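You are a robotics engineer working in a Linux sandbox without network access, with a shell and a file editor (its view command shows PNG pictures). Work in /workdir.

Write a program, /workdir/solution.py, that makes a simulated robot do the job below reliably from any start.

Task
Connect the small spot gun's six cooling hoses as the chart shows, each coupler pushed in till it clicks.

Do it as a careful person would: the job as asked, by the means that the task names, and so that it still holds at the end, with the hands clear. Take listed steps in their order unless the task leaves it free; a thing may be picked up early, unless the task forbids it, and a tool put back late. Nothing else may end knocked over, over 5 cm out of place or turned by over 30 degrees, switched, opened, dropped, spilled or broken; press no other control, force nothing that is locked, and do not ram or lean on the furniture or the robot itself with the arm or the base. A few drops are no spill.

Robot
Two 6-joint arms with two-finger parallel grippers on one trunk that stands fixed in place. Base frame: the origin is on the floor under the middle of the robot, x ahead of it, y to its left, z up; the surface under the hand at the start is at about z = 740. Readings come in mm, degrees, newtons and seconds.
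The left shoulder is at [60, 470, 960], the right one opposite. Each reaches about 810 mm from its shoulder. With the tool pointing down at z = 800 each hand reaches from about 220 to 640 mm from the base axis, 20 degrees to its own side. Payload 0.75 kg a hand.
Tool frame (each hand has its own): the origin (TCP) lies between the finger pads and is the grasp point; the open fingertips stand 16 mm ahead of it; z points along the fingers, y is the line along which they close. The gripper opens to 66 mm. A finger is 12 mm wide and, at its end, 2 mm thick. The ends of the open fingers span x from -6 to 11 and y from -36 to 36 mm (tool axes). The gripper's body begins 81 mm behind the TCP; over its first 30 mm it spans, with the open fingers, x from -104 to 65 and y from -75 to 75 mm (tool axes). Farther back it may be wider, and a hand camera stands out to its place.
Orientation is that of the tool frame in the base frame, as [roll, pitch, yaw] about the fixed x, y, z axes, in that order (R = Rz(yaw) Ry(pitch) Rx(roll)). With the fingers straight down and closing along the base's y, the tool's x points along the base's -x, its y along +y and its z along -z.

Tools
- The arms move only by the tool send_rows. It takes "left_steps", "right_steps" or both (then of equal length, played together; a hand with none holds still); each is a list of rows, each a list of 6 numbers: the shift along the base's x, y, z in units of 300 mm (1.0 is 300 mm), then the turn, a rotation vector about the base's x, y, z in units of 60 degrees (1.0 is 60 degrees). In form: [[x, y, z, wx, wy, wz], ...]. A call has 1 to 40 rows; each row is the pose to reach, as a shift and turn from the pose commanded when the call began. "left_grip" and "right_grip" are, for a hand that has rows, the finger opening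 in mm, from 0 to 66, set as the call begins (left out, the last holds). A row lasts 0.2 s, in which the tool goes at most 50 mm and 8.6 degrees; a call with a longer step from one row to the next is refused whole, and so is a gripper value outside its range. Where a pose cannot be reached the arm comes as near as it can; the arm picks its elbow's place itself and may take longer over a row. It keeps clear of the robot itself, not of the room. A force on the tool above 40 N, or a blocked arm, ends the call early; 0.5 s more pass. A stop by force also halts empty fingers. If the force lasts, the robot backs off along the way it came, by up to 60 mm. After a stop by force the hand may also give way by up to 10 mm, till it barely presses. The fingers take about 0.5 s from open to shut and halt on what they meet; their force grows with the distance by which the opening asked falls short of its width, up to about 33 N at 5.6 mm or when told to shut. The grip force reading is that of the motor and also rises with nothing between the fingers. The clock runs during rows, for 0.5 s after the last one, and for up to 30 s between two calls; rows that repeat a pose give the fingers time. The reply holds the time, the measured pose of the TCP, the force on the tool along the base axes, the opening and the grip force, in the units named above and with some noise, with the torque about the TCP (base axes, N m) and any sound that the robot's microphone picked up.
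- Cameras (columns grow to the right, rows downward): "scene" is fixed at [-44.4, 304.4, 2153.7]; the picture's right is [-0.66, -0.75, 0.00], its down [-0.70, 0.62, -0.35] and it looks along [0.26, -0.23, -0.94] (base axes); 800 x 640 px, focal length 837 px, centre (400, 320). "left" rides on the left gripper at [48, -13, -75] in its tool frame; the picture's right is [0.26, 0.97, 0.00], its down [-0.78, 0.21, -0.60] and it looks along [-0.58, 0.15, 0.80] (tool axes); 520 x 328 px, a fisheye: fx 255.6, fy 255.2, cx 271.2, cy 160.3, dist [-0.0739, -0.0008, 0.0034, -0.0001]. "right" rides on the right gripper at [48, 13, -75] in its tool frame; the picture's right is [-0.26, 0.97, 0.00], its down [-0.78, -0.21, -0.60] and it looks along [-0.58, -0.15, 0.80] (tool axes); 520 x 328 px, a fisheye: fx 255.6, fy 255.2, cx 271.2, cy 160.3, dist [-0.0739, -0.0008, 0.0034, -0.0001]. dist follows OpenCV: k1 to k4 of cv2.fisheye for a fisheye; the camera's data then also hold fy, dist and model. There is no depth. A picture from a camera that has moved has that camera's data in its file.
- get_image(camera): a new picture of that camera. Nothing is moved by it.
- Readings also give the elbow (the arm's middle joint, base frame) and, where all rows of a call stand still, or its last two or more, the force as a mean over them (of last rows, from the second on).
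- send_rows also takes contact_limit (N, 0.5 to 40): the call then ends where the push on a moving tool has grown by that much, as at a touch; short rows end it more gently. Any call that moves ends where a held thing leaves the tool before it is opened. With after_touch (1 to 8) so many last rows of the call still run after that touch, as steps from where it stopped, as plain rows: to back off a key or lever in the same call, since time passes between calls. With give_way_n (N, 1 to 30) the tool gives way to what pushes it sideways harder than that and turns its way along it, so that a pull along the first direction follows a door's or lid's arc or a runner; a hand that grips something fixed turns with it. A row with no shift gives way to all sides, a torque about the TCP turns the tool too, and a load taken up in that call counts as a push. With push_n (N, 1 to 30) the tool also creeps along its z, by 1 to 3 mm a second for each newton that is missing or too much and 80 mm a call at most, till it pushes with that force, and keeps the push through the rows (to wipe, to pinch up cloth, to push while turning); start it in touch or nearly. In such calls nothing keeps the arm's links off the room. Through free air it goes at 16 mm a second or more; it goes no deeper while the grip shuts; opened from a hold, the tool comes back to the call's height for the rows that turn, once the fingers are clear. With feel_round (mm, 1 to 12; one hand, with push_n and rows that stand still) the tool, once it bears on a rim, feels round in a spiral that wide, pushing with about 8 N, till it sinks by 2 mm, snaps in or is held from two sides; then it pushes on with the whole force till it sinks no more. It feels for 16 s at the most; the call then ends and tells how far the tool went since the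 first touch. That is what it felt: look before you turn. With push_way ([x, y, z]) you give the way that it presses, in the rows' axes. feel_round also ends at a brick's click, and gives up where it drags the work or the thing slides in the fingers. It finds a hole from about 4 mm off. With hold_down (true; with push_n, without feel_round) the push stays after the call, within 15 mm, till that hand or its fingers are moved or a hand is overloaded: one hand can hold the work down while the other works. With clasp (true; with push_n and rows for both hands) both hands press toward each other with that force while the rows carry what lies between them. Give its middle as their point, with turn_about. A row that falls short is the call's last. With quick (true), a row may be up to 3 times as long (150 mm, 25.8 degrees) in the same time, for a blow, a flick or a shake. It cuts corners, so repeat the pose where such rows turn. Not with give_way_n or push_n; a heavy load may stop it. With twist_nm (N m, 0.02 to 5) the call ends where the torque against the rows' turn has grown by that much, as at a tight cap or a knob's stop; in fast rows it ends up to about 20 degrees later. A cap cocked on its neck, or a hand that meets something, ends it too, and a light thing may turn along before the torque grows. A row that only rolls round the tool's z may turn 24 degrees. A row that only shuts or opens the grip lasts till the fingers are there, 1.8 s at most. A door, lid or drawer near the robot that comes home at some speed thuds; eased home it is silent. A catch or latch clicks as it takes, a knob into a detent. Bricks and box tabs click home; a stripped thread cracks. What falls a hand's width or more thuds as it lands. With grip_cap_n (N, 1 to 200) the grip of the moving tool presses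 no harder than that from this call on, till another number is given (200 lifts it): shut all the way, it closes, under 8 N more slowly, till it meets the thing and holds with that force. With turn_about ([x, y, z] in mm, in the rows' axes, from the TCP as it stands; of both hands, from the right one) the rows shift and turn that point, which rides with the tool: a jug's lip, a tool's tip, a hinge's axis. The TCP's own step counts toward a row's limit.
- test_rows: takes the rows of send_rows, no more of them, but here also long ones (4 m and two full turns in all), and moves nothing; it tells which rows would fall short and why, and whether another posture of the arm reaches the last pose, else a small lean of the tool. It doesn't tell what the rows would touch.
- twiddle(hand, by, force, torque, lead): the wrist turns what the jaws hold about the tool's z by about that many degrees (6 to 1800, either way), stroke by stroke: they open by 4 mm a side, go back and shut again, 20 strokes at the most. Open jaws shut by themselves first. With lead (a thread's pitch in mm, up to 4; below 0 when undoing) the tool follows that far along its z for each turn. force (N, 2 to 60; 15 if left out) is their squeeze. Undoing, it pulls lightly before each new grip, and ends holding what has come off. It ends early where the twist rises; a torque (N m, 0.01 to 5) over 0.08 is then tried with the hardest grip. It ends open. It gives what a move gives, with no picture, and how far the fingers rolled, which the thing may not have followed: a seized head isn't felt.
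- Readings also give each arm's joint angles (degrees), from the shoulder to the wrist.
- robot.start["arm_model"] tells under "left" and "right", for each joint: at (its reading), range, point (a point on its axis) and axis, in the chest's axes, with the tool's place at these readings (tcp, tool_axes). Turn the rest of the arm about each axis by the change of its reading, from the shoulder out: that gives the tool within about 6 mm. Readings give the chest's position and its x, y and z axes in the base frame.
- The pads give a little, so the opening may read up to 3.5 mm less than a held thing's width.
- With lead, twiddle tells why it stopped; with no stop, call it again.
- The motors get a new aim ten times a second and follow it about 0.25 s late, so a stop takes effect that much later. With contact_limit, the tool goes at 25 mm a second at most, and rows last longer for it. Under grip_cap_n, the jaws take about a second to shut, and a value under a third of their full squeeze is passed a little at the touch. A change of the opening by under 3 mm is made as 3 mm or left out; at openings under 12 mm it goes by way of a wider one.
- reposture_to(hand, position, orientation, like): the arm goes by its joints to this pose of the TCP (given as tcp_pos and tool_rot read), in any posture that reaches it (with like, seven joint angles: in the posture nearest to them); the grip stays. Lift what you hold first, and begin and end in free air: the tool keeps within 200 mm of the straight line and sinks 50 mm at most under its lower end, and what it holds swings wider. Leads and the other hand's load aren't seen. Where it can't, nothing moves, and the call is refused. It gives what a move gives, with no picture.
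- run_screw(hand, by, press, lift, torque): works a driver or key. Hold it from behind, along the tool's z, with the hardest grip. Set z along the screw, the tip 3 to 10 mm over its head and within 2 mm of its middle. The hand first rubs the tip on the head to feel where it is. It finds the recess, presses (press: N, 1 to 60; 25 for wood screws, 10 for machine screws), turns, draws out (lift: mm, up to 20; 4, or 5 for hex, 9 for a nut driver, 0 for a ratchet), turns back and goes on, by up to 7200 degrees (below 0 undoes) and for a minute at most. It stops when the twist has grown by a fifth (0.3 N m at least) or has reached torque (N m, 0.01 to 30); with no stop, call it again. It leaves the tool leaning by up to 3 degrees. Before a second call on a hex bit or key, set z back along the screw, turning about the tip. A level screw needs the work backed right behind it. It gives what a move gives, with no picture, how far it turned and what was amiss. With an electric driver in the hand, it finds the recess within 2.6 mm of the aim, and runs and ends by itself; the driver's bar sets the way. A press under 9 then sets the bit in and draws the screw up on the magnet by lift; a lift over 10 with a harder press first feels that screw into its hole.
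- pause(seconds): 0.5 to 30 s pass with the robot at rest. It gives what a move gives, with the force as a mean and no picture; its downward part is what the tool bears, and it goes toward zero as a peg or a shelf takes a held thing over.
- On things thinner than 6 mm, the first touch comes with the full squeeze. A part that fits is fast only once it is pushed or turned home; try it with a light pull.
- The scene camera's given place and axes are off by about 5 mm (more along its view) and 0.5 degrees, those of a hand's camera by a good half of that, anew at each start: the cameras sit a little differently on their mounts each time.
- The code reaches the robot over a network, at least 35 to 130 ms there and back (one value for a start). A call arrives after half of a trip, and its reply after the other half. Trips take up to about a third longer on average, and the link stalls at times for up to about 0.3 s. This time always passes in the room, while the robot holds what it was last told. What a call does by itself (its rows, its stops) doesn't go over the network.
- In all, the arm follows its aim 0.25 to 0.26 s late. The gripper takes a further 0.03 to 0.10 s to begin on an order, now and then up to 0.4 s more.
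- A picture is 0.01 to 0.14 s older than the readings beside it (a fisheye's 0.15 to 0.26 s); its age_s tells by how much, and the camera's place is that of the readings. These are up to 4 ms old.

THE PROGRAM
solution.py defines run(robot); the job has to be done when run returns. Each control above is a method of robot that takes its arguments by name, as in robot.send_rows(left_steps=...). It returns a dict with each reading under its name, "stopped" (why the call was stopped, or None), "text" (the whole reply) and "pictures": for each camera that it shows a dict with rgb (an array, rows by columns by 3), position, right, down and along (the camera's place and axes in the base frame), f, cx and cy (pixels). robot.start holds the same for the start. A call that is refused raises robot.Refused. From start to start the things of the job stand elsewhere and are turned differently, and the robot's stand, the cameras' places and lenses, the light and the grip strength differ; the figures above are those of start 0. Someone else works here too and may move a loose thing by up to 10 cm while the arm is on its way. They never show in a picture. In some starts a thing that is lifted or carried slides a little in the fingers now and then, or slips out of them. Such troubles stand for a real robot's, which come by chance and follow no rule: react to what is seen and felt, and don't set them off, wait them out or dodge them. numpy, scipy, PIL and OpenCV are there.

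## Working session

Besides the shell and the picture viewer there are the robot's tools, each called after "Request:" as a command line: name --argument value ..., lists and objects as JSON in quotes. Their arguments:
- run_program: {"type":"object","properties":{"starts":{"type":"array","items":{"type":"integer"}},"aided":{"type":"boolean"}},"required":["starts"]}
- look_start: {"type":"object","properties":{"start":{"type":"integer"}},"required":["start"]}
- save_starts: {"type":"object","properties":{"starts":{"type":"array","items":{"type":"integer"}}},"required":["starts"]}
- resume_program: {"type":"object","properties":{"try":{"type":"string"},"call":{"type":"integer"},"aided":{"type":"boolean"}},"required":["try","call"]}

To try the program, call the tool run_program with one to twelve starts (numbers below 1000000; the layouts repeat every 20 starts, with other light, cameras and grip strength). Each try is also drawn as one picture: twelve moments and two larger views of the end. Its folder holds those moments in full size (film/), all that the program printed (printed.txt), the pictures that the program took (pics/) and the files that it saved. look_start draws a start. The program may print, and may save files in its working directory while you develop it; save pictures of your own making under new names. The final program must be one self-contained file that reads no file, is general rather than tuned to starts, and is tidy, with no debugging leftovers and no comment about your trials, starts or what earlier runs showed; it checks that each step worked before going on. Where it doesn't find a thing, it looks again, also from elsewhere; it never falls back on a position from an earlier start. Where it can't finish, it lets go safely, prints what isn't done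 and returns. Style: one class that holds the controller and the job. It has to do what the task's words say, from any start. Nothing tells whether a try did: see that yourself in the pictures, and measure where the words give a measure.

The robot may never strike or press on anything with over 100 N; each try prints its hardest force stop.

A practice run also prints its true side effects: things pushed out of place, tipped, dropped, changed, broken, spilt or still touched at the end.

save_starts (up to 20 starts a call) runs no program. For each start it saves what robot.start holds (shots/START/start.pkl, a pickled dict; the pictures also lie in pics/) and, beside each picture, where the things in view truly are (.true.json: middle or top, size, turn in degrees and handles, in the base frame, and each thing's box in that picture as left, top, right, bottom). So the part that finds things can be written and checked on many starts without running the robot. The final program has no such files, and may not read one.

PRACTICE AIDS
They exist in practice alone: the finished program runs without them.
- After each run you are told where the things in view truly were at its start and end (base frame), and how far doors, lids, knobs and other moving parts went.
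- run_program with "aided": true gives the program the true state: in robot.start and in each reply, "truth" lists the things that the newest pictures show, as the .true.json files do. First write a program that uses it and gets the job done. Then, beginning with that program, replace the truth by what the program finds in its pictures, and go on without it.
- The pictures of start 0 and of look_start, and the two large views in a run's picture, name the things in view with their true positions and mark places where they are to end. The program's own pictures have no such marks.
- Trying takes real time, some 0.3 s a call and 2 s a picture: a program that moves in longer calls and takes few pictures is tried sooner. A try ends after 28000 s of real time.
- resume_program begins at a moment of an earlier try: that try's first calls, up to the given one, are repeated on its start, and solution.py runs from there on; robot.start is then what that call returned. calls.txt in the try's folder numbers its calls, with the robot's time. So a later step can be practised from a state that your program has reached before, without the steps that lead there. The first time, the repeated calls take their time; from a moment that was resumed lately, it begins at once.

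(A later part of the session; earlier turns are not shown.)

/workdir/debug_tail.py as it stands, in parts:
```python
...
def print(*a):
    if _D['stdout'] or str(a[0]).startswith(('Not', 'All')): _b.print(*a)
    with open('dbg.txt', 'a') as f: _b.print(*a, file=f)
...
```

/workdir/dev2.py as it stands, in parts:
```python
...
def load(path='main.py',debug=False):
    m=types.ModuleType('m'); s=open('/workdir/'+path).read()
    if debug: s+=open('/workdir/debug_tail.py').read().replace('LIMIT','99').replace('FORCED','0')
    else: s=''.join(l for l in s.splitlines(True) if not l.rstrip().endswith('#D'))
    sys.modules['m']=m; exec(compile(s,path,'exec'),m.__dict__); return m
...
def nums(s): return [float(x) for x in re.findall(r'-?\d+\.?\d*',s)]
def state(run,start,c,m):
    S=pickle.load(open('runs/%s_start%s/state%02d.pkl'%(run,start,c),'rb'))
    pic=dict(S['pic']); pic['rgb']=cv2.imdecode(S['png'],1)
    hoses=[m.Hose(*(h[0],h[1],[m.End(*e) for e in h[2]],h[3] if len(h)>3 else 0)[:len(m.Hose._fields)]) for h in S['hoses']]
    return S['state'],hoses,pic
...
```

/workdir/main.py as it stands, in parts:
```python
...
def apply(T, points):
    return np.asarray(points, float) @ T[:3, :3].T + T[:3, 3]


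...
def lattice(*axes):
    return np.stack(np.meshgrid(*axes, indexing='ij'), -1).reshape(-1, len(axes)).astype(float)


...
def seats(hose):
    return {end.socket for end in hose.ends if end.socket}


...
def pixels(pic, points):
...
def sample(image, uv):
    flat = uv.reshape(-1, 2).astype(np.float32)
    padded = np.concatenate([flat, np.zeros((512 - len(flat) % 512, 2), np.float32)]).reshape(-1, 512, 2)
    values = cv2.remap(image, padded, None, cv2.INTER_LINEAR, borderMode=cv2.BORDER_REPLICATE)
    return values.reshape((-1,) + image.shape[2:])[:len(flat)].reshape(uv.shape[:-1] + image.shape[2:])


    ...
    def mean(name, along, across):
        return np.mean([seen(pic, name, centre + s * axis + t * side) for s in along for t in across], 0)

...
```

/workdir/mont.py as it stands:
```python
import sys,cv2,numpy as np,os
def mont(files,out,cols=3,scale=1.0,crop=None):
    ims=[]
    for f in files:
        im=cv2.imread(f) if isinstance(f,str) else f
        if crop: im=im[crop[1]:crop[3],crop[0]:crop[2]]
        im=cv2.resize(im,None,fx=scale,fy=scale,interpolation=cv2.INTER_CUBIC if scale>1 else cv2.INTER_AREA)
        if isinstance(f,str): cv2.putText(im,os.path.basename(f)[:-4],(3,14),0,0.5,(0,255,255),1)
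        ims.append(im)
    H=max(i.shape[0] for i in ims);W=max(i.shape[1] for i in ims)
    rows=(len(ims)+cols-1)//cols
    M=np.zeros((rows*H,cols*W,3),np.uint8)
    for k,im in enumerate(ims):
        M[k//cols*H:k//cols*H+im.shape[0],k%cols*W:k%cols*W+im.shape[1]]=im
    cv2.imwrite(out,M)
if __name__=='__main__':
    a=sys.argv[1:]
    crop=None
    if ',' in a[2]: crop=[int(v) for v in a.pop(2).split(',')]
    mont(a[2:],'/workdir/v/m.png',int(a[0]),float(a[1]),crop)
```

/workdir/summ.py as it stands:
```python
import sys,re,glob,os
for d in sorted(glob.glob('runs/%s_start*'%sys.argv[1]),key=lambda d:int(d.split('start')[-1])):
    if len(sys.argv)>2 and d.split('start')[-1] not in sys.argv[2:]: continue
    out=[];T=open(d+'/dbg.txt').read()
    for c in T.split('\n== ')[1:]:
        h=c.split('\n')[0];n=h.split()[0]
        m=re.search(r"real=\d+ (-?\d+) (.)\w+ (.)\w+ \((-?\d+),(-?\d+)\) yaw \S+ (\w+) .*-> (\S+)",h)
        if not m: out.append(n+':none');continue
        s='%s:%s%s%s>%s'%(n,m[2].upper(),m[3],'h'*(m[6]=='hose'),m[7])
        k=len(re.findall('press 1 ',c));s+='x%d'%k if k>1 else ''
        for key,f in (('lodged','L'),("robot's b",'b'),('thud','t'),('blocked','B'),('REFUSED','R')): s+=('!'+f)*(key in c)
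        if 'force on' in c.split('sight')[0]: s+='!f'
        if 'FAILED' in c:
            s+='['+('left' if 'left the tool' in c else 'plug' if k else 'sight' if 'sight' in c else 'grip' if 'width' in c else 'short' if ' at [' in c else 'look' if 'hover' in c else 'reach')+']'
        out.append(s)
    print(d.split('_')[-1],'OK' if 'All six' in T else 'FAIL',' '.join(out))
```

```bash
cd /workdir && python3 summ.py 024 && grep -c COMPLETE runs/024_start*/dbg.txt
```

```text
start20 OK 1:Lr>5 2:Rr>D 3:Lr>B 4:Rr>4 5:Lb>2 6:Rb>C 7:Rb>E 8:Lb>3 9:Rr>F[look] 10:Lb>A 11:Lb>1 12:Rr>F[look] 13:Rrh>~[look] 14:Lrh>~ 15:Rr>F 16:Rr>6[look] 17:Rrh>~[look] 18:Rr>6 19:Rr>6~!L 20:Rr>6[sight] 21:Rr>6
start21 OK 1:Rr>D 2:Lr>5x3 3:Rr>F 4:Rr>6 5:Rr>4 6:Lr>B 7:Lb>2x2!L 8:Rb>C 9:Rb>E[short] 10:Lb>3 11:Rb>E 12:Lb>A 13:Lb>1!b[short] 14:Lbh>~ 15:Lb>1 16:Rr>D~!L 17:Rr>D
start22 FAIL 1:Rr>F 2:Rr>6 3:Lr>B 4:Rr>4 5:Lb>2 6:Rb>C 7:Rr>D[look] 8:Rb>E 9:Rb>3 10:Lb>1 11:Lb>A 12:Rrh>~!f 13:Rr>D[sight] 14:Rr>~!t 15:Rr>F~!L 16:Rr>~ 17:Rr>F 18:Rr>6~!L 19:Rrh>~!f 20:Rr>6 21:none 22:none 23:none 24:none 25:none 26:none 27:none 28:none 29:none 30:none 31:none 32:none 33:none 34:none 35:none 36:none 37:none 38:none 39:none 40:none 41:none 42:none 43:none 44:none 45:none 46:none
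start23 OK 1:Rr>4 2:Lr>B 3:Rr>F[short] 4:Rb>E 5:Lb>3 6:Rr>F[short] 7:Rr>F 8:Rr>6 9:Lb>1x2 10:Lb>A 11:Rr>D 12:Lr>5 13:Lb>2 14:Rb>C 15:Rb>E~!L 16:Rb>~ 17:Rb>~ 18:Rb>~ 19:Rb>E
start24 OK 1:Rr>F!L[plug] 2:Rr>F 3:Rr>6[short] 4:Rr>6 5:Rr>4 6:Lr>B 7:Lr>5 8:Rr>D 9:Lb>2 10:Rb>C 11:Rb>E 12:Rb>3[sight] 13:Lb>3 14:Lb>A 15:Lb>1 16:Rr>F~!L 17:Rr>F
start25 OK 1:Lr>5 2:Rr>D 3:Rr>F 4:Lr>6 5:Lb>3x2 6:Rb>E 7:Rb>C[left] 8:Lb>2 9:Rb>C 10:Lb>1 11:Lb>A 12:Lr>~ 13:Lr>~ 14:Lr>~ 15:Lr>~ 16:Lr>B 17:Lrh>~ 18:Lrh>~!f 19:Lrh>~[grip] 20:Lrh>~!f 21:Lrh>~!f[grip] 22:Lrh>~!f 23:Lrh>~ 24:Lrh>~[grip] 25:Lrh>~!f 26:Lrh>~[grip] 27:Lrh>~!f 28:Lrh>~[look] 29:Lrh>~[look] 30:Lrh>~[look] 31:Lrh>~!f 32:Lrh>~!f 33:Lrh>~[look] 34:Lrh>~[grip] 35:Lrh>~[look] 36:Lrh>~!f 37:Lrh>~ 38:Lr>4x2 39:Lb>3~!L 40:Lb>3
start26 FAIL 1:Lr>B 2:Rr>4 3:Rr>F 4:Rr>6[short] 5:Rr>6 6:Lb>3[short] 7:Rb>E 8:Lbh>~[look] 9:Lbh>~[look] 10:Lbh>~[grip] 11:Rbh>~ 12:Lb>3x2!L 13:Rb>Cx3 14:Lb>2 15:Lb>A 16:Lb>1 17:Rrh>~[look] 18:Lrh>~ 19:Rr>Dx2 20:Rrh>~ 21:Rrh>~ 22:Rr>5[short] 23:Rr>5[short] 24:Rrh>~ 25:Rr>5[sight] 26:Rrh>~ 27:Rr>5[look] 28:Lr>5[look] 29:Rr>D~!L 30:Rr>D 31:Rr>5[left] 32:Rrh>~ 33:Rrh>~ 34:Lrh>~ 35:Rr>5[sight] 36:Lr>5[look] 37:Rrh>~ 38:Rr>D~!L 39:Rrh>~[grip] 40:Rr>~ 41:Rr>~ 42:Rr>D 43:Rrh>~ 44:Rr>5[look] 45:Rrh>~ 46:Rrh>~
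start27 FAIL 1:Rr>~ 2:Rr>F 3:Rr>6 4:Lr>B 5:Rr>4[sight] 6:Rr>4 7:Rb>C 8:Lb>2 9:Lb>1 10:Lb>A 11:Rb>E 12:Lb>3x3 13:Lrh>~ 14:Rrh>~ 15:Lr>5x3 16:Rr>Dx2 17:Rr>6~!L 18:Rrh>~[look] 19:Rrh>~ 20:Rrh>~ 21:Rrh>~[grip] 22:Rrh>~[grip] 23:Rrh>~ 24:Rrh>~[look] 25:Rrh>~[grip] 26:Rrh>~!f 27:Rr>F~!L 28:Rrh>~ 29:Rrh>~ 30:Rr>~ 31:Rr>~ 32:Rrh>~ 33:Rrh>~ 34:Rr>~ 35:Rrh>~ 36:Rrh>~ 37:Rrh>~ 38:Rrh>~ 39:Rr>~ 40:Rrh>~ 41:Rrh>~ 42:Rrh>~ 43:Rrh>~ 44:Rrh>~ 45:Rrh>~ 46:Rrh>~
start28 FAIL 1:Lr>B 2:Lrh>~ 3:Lr>4[left] 4:Lr>4 5:Rb>E 6:Lb>3 7:Lb>2 8:Rb>C 9:Lb>A 10:Lb>1[left] 11:Lb>1x2 12:Rr>F[short] 13:Rr>Fx2 14:Lr>6[look] 15:Rrh>~ 16:Lrh>~ 17:Lr>~ 18:Lr>~ 19:Lr>~ 20:Lr>~ 21:Rr>F~!L 22:Rr>F 23:Lr>~ 24:Rr>6[sight] 25:Rrh>~ 26:Rr>6 27:none 28:none 29:none 30:none 31:none 32:none 33:none 34:none 35:none 36:none 37:none 38:none 39:none 40:none 41:none 42:none 43:none 44:none 45:none 46:none
start29 OK 1:Lr>B 2:Rr>4[short] 3:Rrh>~ 4:Rr>4 5:Rb>E[sight] 6:Rbh>~ 7:Rb>E 8:Rbh>~ 9:Lb>3 10:Rr>F 11:Rr>6[look] 12:Rr>6 13:Lb>2 14:Rb>C!b!f[short] 15:Rb>Cx2 16:Lb>A 17:Lb>1 18:Rrh>~ 19:Rr>D[look] 20:Rr>D[look] 21:Rr>D 22:Lr>5 23:Rr>5~!L!t 24:Lr>~ 25:Lr>~!t 26:Lr>~ 27:Lr>~ 28:Rrh>~ 29:Rr>5[look] 30:Rr>5[grip] 31:Rr>5[plug] 32:Rr>D~!L 33:Rr>5[plug] 34:Rr>D 35:Rr>5[plug] 36:Rr>5[sight] 37:Rrh>~ 38:Rr>5x4
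start30 OK 1:Rr>~ 2:Rb>E 3:Rbh>~ 4:Lb>3 5:Rr>F 6:Lrh>~ 7:Rrh>~[look] 8:Lr>6[look] 9:Rr>6[sight] 10:Lr>6x2!L 11:Lr>4!L!f[plug] 12:Rrh>~[look] 13:Rrh>~[look] 14:Lr>B 15:Lr>4[short] 16:Lr>4 17:Lr>~ 18:Lb>A 19:Lb>1 20:Lb>2 21:Rb>C 22:Lrh>~ 23:Rrh>~ 24:Rrh>~ 25:Rrh>~ 26:Rr>~ 27:Rrh>~ 28:Rr>~ 29:Rr>~ 30:Rrh>~ 31:Rr>~ 32:Rr>D 33:Rrh>~!f 34:Rrh>~ 35:Rrh>~[look] 36:Rrh>~[look] 37:Rrh>~[look] 38:Lrh>~ 39:Lr>5 40:Rr>D~!L 41:Rrh>~ 42:Rr>Dx2
start31 OK 1:Rr>F 2:Rr>6[left] 3:Rr>6 4:Rr>D[short] 5:Rrh>~ 6:Rr>D 7:Rrh>~ 8:Rr>5 9:Lr>B 10:Rr>4 11:Lb>2 12:Rb>C 13:Rb>E 14:Rb>3 15:Rb>1 16:Lb>A 17:Rr>5~!L 18:Lr>~[look] 19:Lr>~[look] 20:Rrh>~!f[grip] 21:Rrh>~!f 22:Rrh>~[left] 23:Rrh>~!f 24:Rrh>~ 25:Rrh>~ 26:Rr>5
runs/024_start20/dbg.txt:1
runs/024_start21/dbg.txt:1
runs/024_start22/dbg.txt:0
runs/024_start23/dbg.txt:1
runs/024_start24/dbg.txt:1
runs/024_start25/dbg.txt:1
runs/024_start26/dbg.txt:0
runs/024_start27/dbg.txt:1
runs/024_start28/dbg.txt:0
runs/024_start29/dbg.txt:1
runs/024_start30/dbg.txt:1
runs/024_start31/dbg.txt:1
```

```bash
cd /workdir && d=runs/024_start22; python3 mont.py 3 0.62 $(for k in 01 02 03 04 05 06 07 08 09 10 11 12 13 14 15 16 17 18 19 20 21; do echo $d/top$k.jpg; done)
```

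```text
(no output)
```

View /workdir/v/m.png

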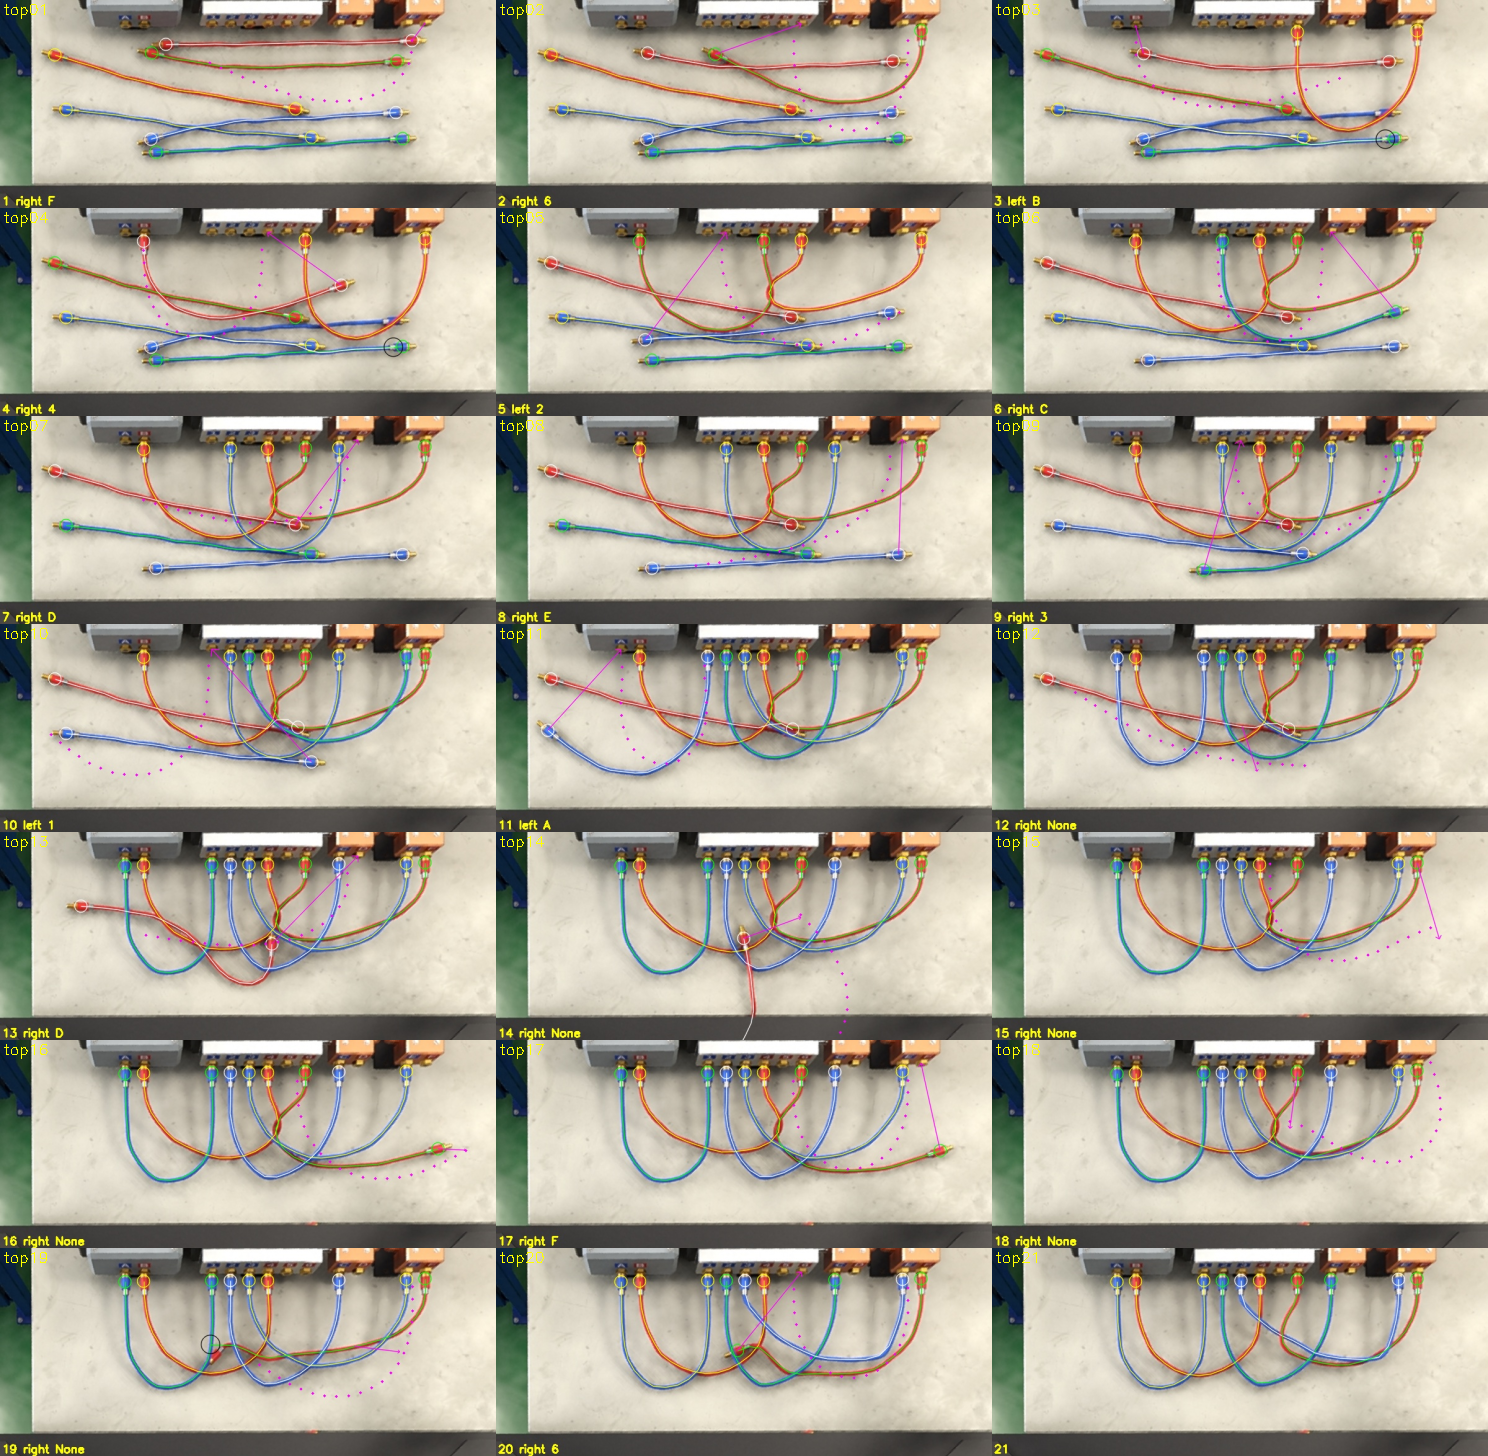

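```bash
cd /workdir && d=runs/024_start26; python3 mont.py 4 0.48 $(for k in 01 02 03 04 06 07 08 10 11 12 13 14 15 16 17 18 19 20 21 22 23 24 25 26 27 28 29 30 31 32 33 34; do echo $d/top$k.jpg; done); cp v/m.png v/m1.png;  d=runs/024_start28; python3 mont.py 4 0.48 $(for k in 01 02 03 04 05 06 07 08 09 10 12 13 14 15 16 17 18 19 20 21 22 23 24 25 26 27; do echo $d/top$k.jpg; done)
```

```text
(no output)
```

View /workdir/v/m1.png

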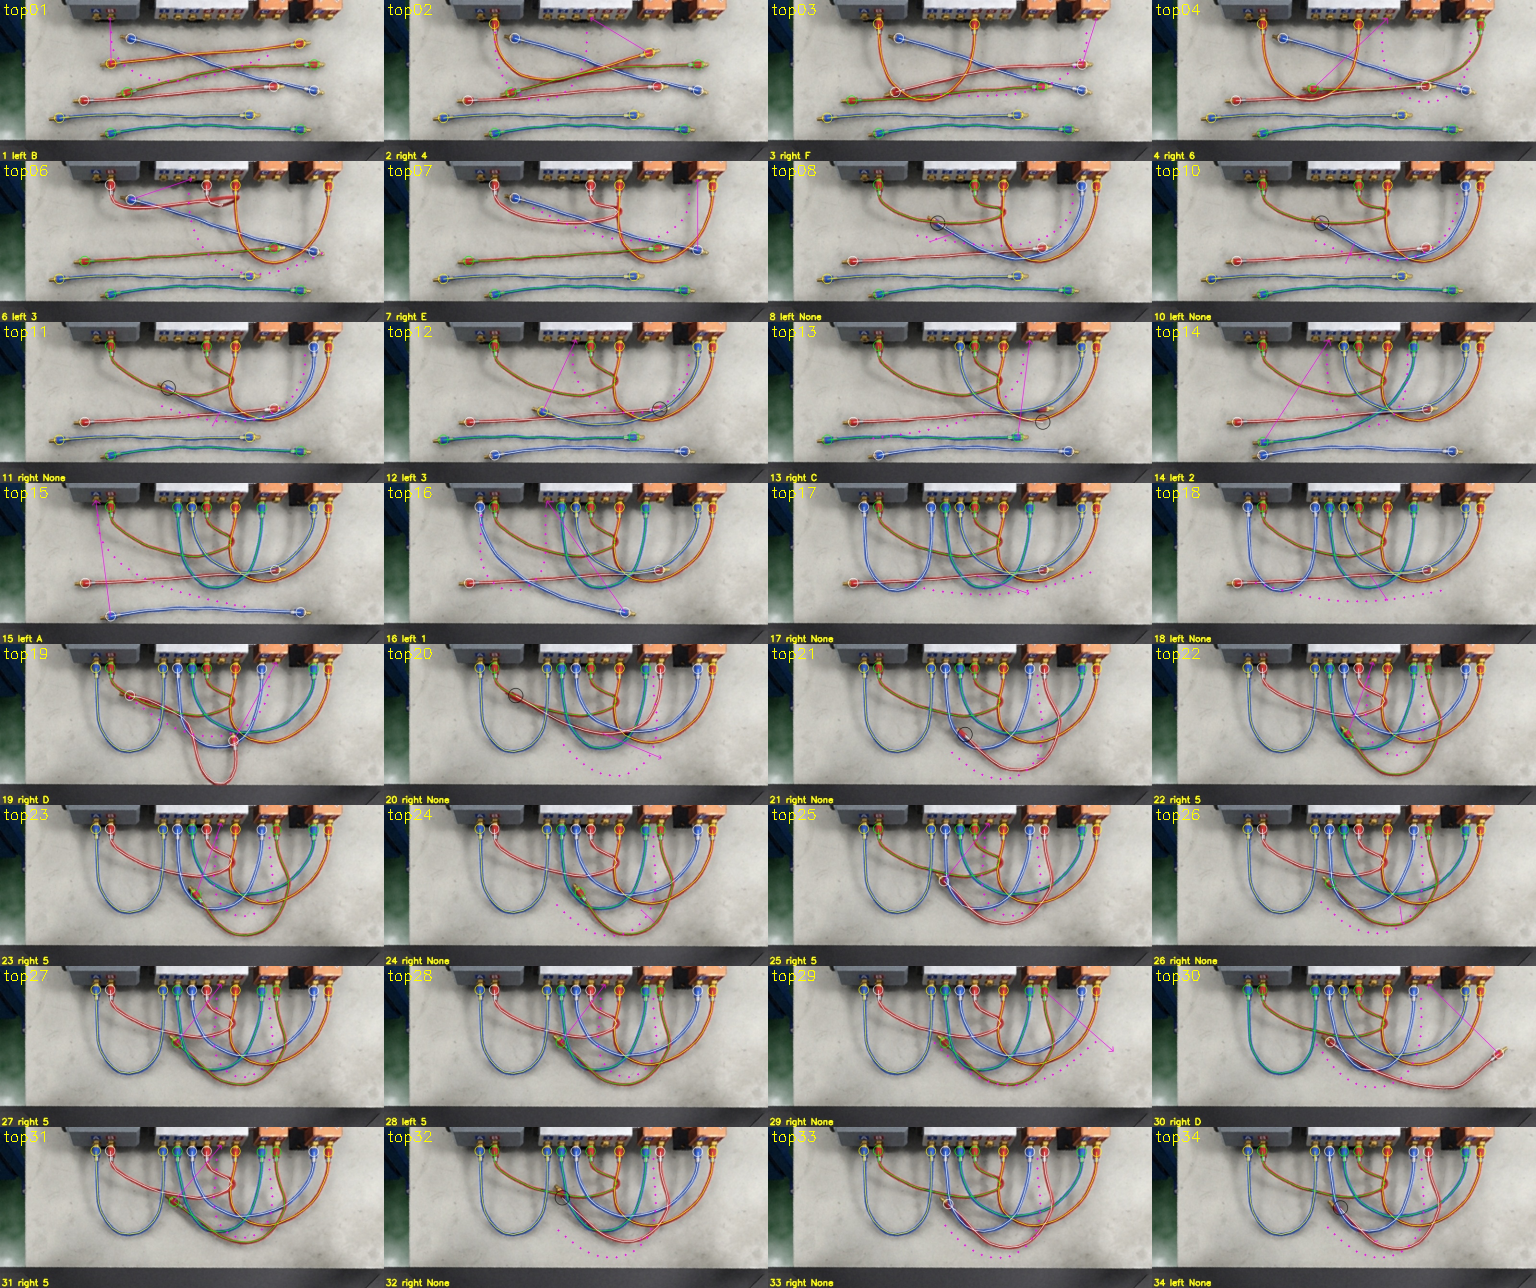

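View /workdir/v/m.png

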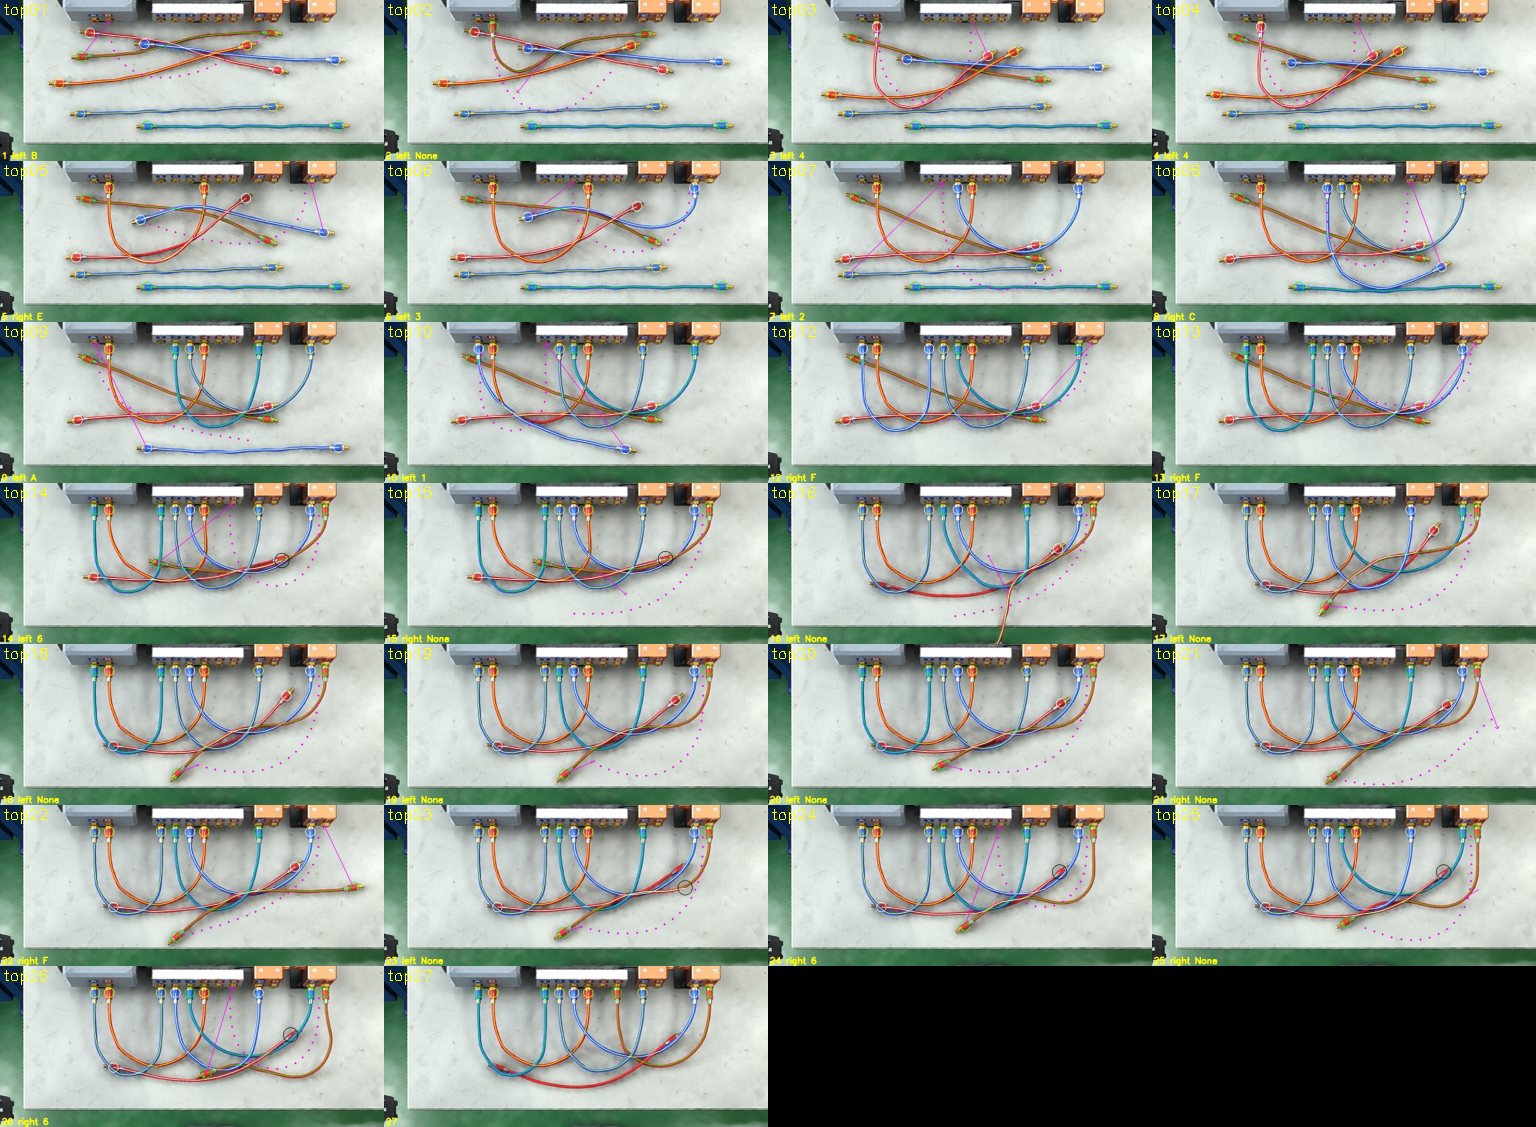

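```bash
cd /workdir && d=runs/024_start25; e=runs/024_start30; python3 mont.py 4 0.48 $(for k in 01 02 03 04 05 07 10 12 13 16 17 18 19 21 23 26; do echo $d/top$k.jpg; done; for k in 01 02 03 04 05 06 07 10 11 14 15 17 18 22 26 32; do echo $e/top$k.jpg; done)
```

```text
(no output)
```

View /workdir/v/m.png

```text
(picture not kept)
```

```bash
cd /workdir && cat > t36.py <<'EOF'
# wide top views of the start of each layout (arms parked), to see the right zone
from dev2 import *
from mont import mont
m=load(); ims=[]
for run,S in (('024',range(20,32)),('023',range(12,20))):
    for s in S:
        st,H,p=state(run,s,1,m); g=st['gun']; k=.33
        xs=200-np.arange(int(540*k))/k; ys=420-np.arange(int(1480*k))/k
        P=m.apply(g,m.lattice(xs,ys,[m.TABLE_Z-m.SOCKET_Z]))
        o=m.sample(p['rgb'],m.pixels(p,P)).reshape(len(xs),len(ys),3)[...,::-1].copy()
        for y in (-500,-600,-700,-800,-900): cv2.line(o,(int((420-y)*k),0),(int((420-y)*k),8),(0,255,255),1)
        cv2.putText(o,'%d (%.0f,%.0f)'%(s%20,*g[:2,3]),(3,14),0,.5,(0,255,255),1); ims.append(o)
mont(ims,'v/m2.png',3)
EOF
python3 t36.py
```

```text
(no output)
```

View /workdir/v/m2.png

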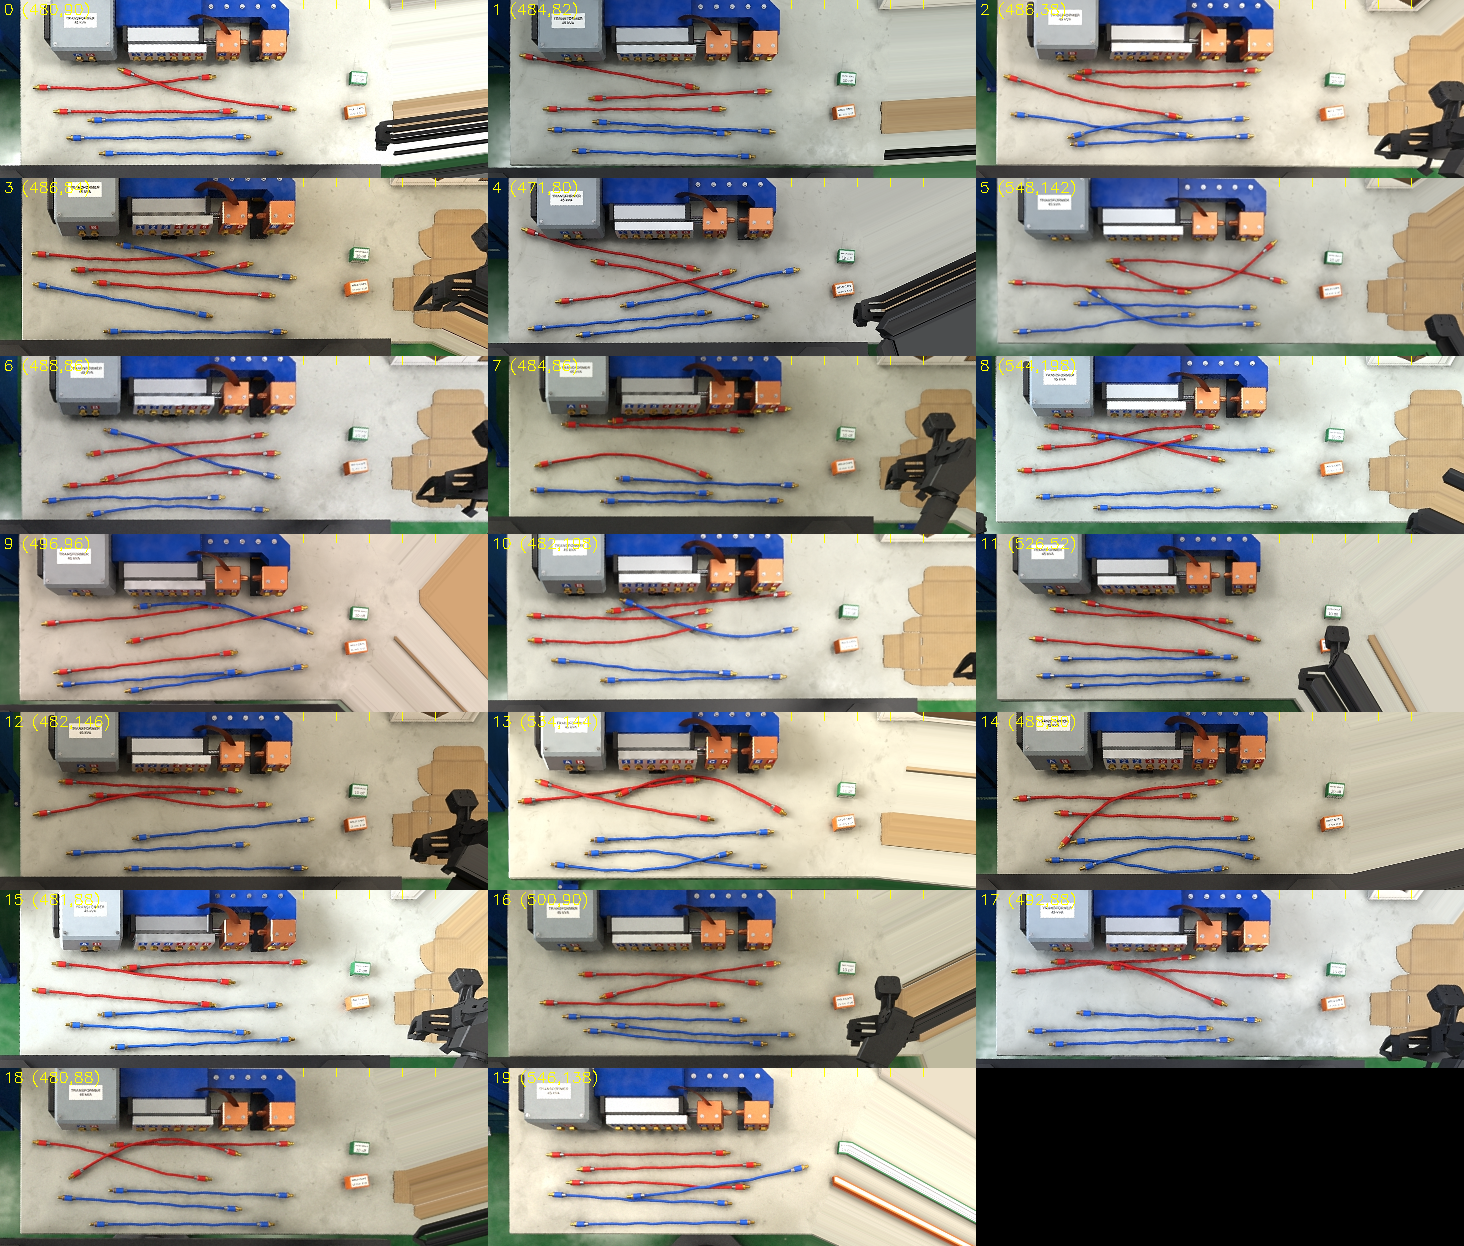

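```bash
cd /workdir && cat > t37.py <<'EOF'
# effort per hose against how deep it lay under finished loops when it was first touched
from dev2 import *
m=load(); inv=np.linalg.inv; norm=np.linalg.norm
rows=[]
for run in sys.argv[1:]:
  for d in sorted(glob.glob('runs/%s_start*'%run)):
    s=d.split('start')[-1]; T=open(d+'/dbg.txt').read().split('COMPLETE')[0]
    heads=[c.split('\n')[0] for c in T.split('\n== ')[1:]]
    S=[state(run,s,c+1,m)[:2] for c in range(min(len(heads)+1,len(glob.glob(d+'/state*.pkl'))))]
    done=[sum(len(m.seats(h))==2 for h in H) for _,H in S]
    for n in range(6):
        cs=[c for c in range(len(heads)) if c<len(done) and max(done[:c+1])==n and 'none' not in heads[c]]
        if not cs: continue
        fin=max(done)>n
        # the hose of the last plans in this span, as it lay at the first plan of the span
        c=cs[0]; h=heads[c]; col='red' if ' red ' in h else 'blue'; x,y=nums(h.split(col)[1])[:2]
        st,H=S[c]; G=inv(st['gun']); hose=min((q for q in H if q.colour==col),key=lambda q:norm(q.shape[:,:2]-(x,y),axis=1).min())
        P=m.apply(G,hose.shape)[:,:2]; loops=[m.apply(G,q.shape)[:,:2].astype(np.float32) for q in H if len(m.seats(q))==2]
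        D=np.array([[cv2.pointPolygonTest(L,tuple(map(float,p)),True) for p in P] for L in loops]).reshape(-1,len(P))
        depth=D.max(initial=-99); ends=sorted([(P[k,1],D[:,k].max(initial=-99)) for k in (0,-1)],reverse=True)
        rows.append((len(cs) if fin else 99,run,s,c+1,col,n,int((D.max(1)>10).sum()),round(depth),[round(e[1]) for e in ends],round(-P[:,0].mean())))
rows.sort(key=lambda r:-r[0])
for r in rows[:36]: print(r)
R=np.array([(min(r[0],12),r[5],r[6],r[7],max(r[8]),r[9]) for r in rows])
for name,k,bins in (('loops made',1,[0,1,2,3,4,5,6]),('loops over it',2,[0,1,2,3,4,6]),('depth',3,[-100,0,20,40,60,80,200]),('worst end',4,[-300,-40,-15,15,40,200]),('X',5,[0,60,100,140,180,220,300])):
    print(name,[(a,int(((R[:,k]>=a)&(R[:,k]<b)).sum()),round(R[(R[:,k]>=a)&(R[:,k]<b),0].mean(),1),int((R[(R[:,k]>=a)&(R[:,k]<b),0]>5).sum())) for a,b in zip(bins,bins[1:])])
EOF
python3 t37.py 022 023 024 2>&1 | sed 's/np.float64//g'
```

```text
(99, '022', '2', 13, 'red', 5, 2, 40, [-91, 39], 136)
(99, '022', '5', 23, 'red', 2, 1, 50, [-33, 0], 127)
(99, '024', '22', 12, 'red', 5, 4, 72, [-99, 43], 100)
(99, '024', '26', 17, 'red', 5, 3, 31, [-54, 24], 175)
(27, '024', '25', 12, 'red', 5, 2, 69, [-99, 6], 138)
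(19, '022', '5', 4, 'red', 1, 1, 80, [71, -99], 27)
(18, '022', '8', 4, 'blue', 1, 1, 63, [63, -99], 62)
(18, '024', '30', 22, 'red', 5, 3, 69, [35, -39], 112)
(15, '024', '28', 12, 'red', 4, 4, 38, [-65, 13], 170)
(11, '023', '17', 10, 'red', 4, 1, 30, [-41, -16], 139)
(9, '022', '1', 3, 'red', 1, 1, 69, [-99, -99], 88)
(7, '022', '10', 11, 'red', 3, 3, 72, [51, -2], 134)
(7, '022', '4', 7, 'blue', 2, 1, 42, [-99, -84], 154)
(7, '024', '20', 12, 'red', 5, 5, 69, [-64, 21], 139)
(7, '024', '26', 6, 'blue', 2, 2, 51, [15, -21], 98)
(6, '022', '7', 1, 'red', 0, 0, -99, [-99, -99], -17)
(6, '023', '10', 5, 'red', 1, 1, 58, [-20, -99], 53)
(6, '023', '10', 11, 'red', 2, 2, 37, [-99, 23], 51)
(6, '023', '15', 7, 'red', 2, 1, 53, [-99, 53], 127)
(6, '024', '30', 5, 'red', 1, 1, 55, [-18, -99], 53)
(6, '024', '30', 11, 'red', 2, 2, 25, [-99, 22], 47)
(5, '022', '1', 12, 'red', 2, 2, 65, [-99, 22], 140)
(5, '022', '10', 1, 'red', 0, 0, -99, [-99, -99], 9)
(5, '022', '11', 3, 'red', 1, 1, 78, [-99, -13], 58)
(5, '022', '4', 19, 'blue', 5, 0, 2, [-99, 2], 235)
(5, '022', '7', 13, 'blue', 3, 0, 1, [-6, -99], 199)
(5, '023', '12', 1, 'red', 0, 0, -99, [-99, -99], 25)
(5, '023', '13', 1, 'red', 0, 0, -99, [-99, -99], 32)
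(5, '023', '18', 9, 'red', 3, 3, 37, [-99, 37], 79)
(5, '024', '29', 5, 'blue', 1, 0, 9, [-14, -99], 61)
(5, '024', '29', 18, 'red', 5, 3, 27, [-83, 16], 189)
(5, '024', '31', 4, 'red', 1, 1, 75, [-99, -11], 57)
(4, '022', '0', 7, 'blue', 2, 2, 36, [-30, 6], 160)
(4, '022', '1', 19, 'blue', 4, 0, -78, [-99, -99], 272)
(4, '022', '11', 8, 'red', 2, 0, -3, [-99, -12], 171)
(4, '022', '3', 9, 'red', 4, 3, 68, [5, 5], 148)
loops made [(0, 34, (3.0), 1), (1, 34, (3.6), 5), (2, 34, (3.5), 6), (3, 33, (2.8), 1), (4, 32, (3.0), 2), (5, 30, (4.4), 6)]
loops over it [(0, 110, (2.6), 1), (1, 47, (3.8), 9), (2, 24, (4.1), 5), (3, 10, (6.0), 3), (4, 6, (6.5), 3)]
depth [(-100, 102, (2.5), 1), (0, 14, (3.1), 0), (20, 22, (4.6), 5), (40, 27, (3.9), 7), (60, 29, (4.8), 7), (80, 3, (5.3), 1)]
worst end [(-300, 102, (2.7), 3), (-40, 23, (3.0), 3), (-15, 25, (4.5), 3), (15, 28, (4.5), 7), (40, 19, (4.4), 5)]
X [(0, 39, (3.6), 5), (60, 29, (3.3), 3), (100, 30, (5.0), 9), (140, 22, (3.9), 3), (180, 29, (2.4), 0), (220, 46, (2.4), 0)]
```

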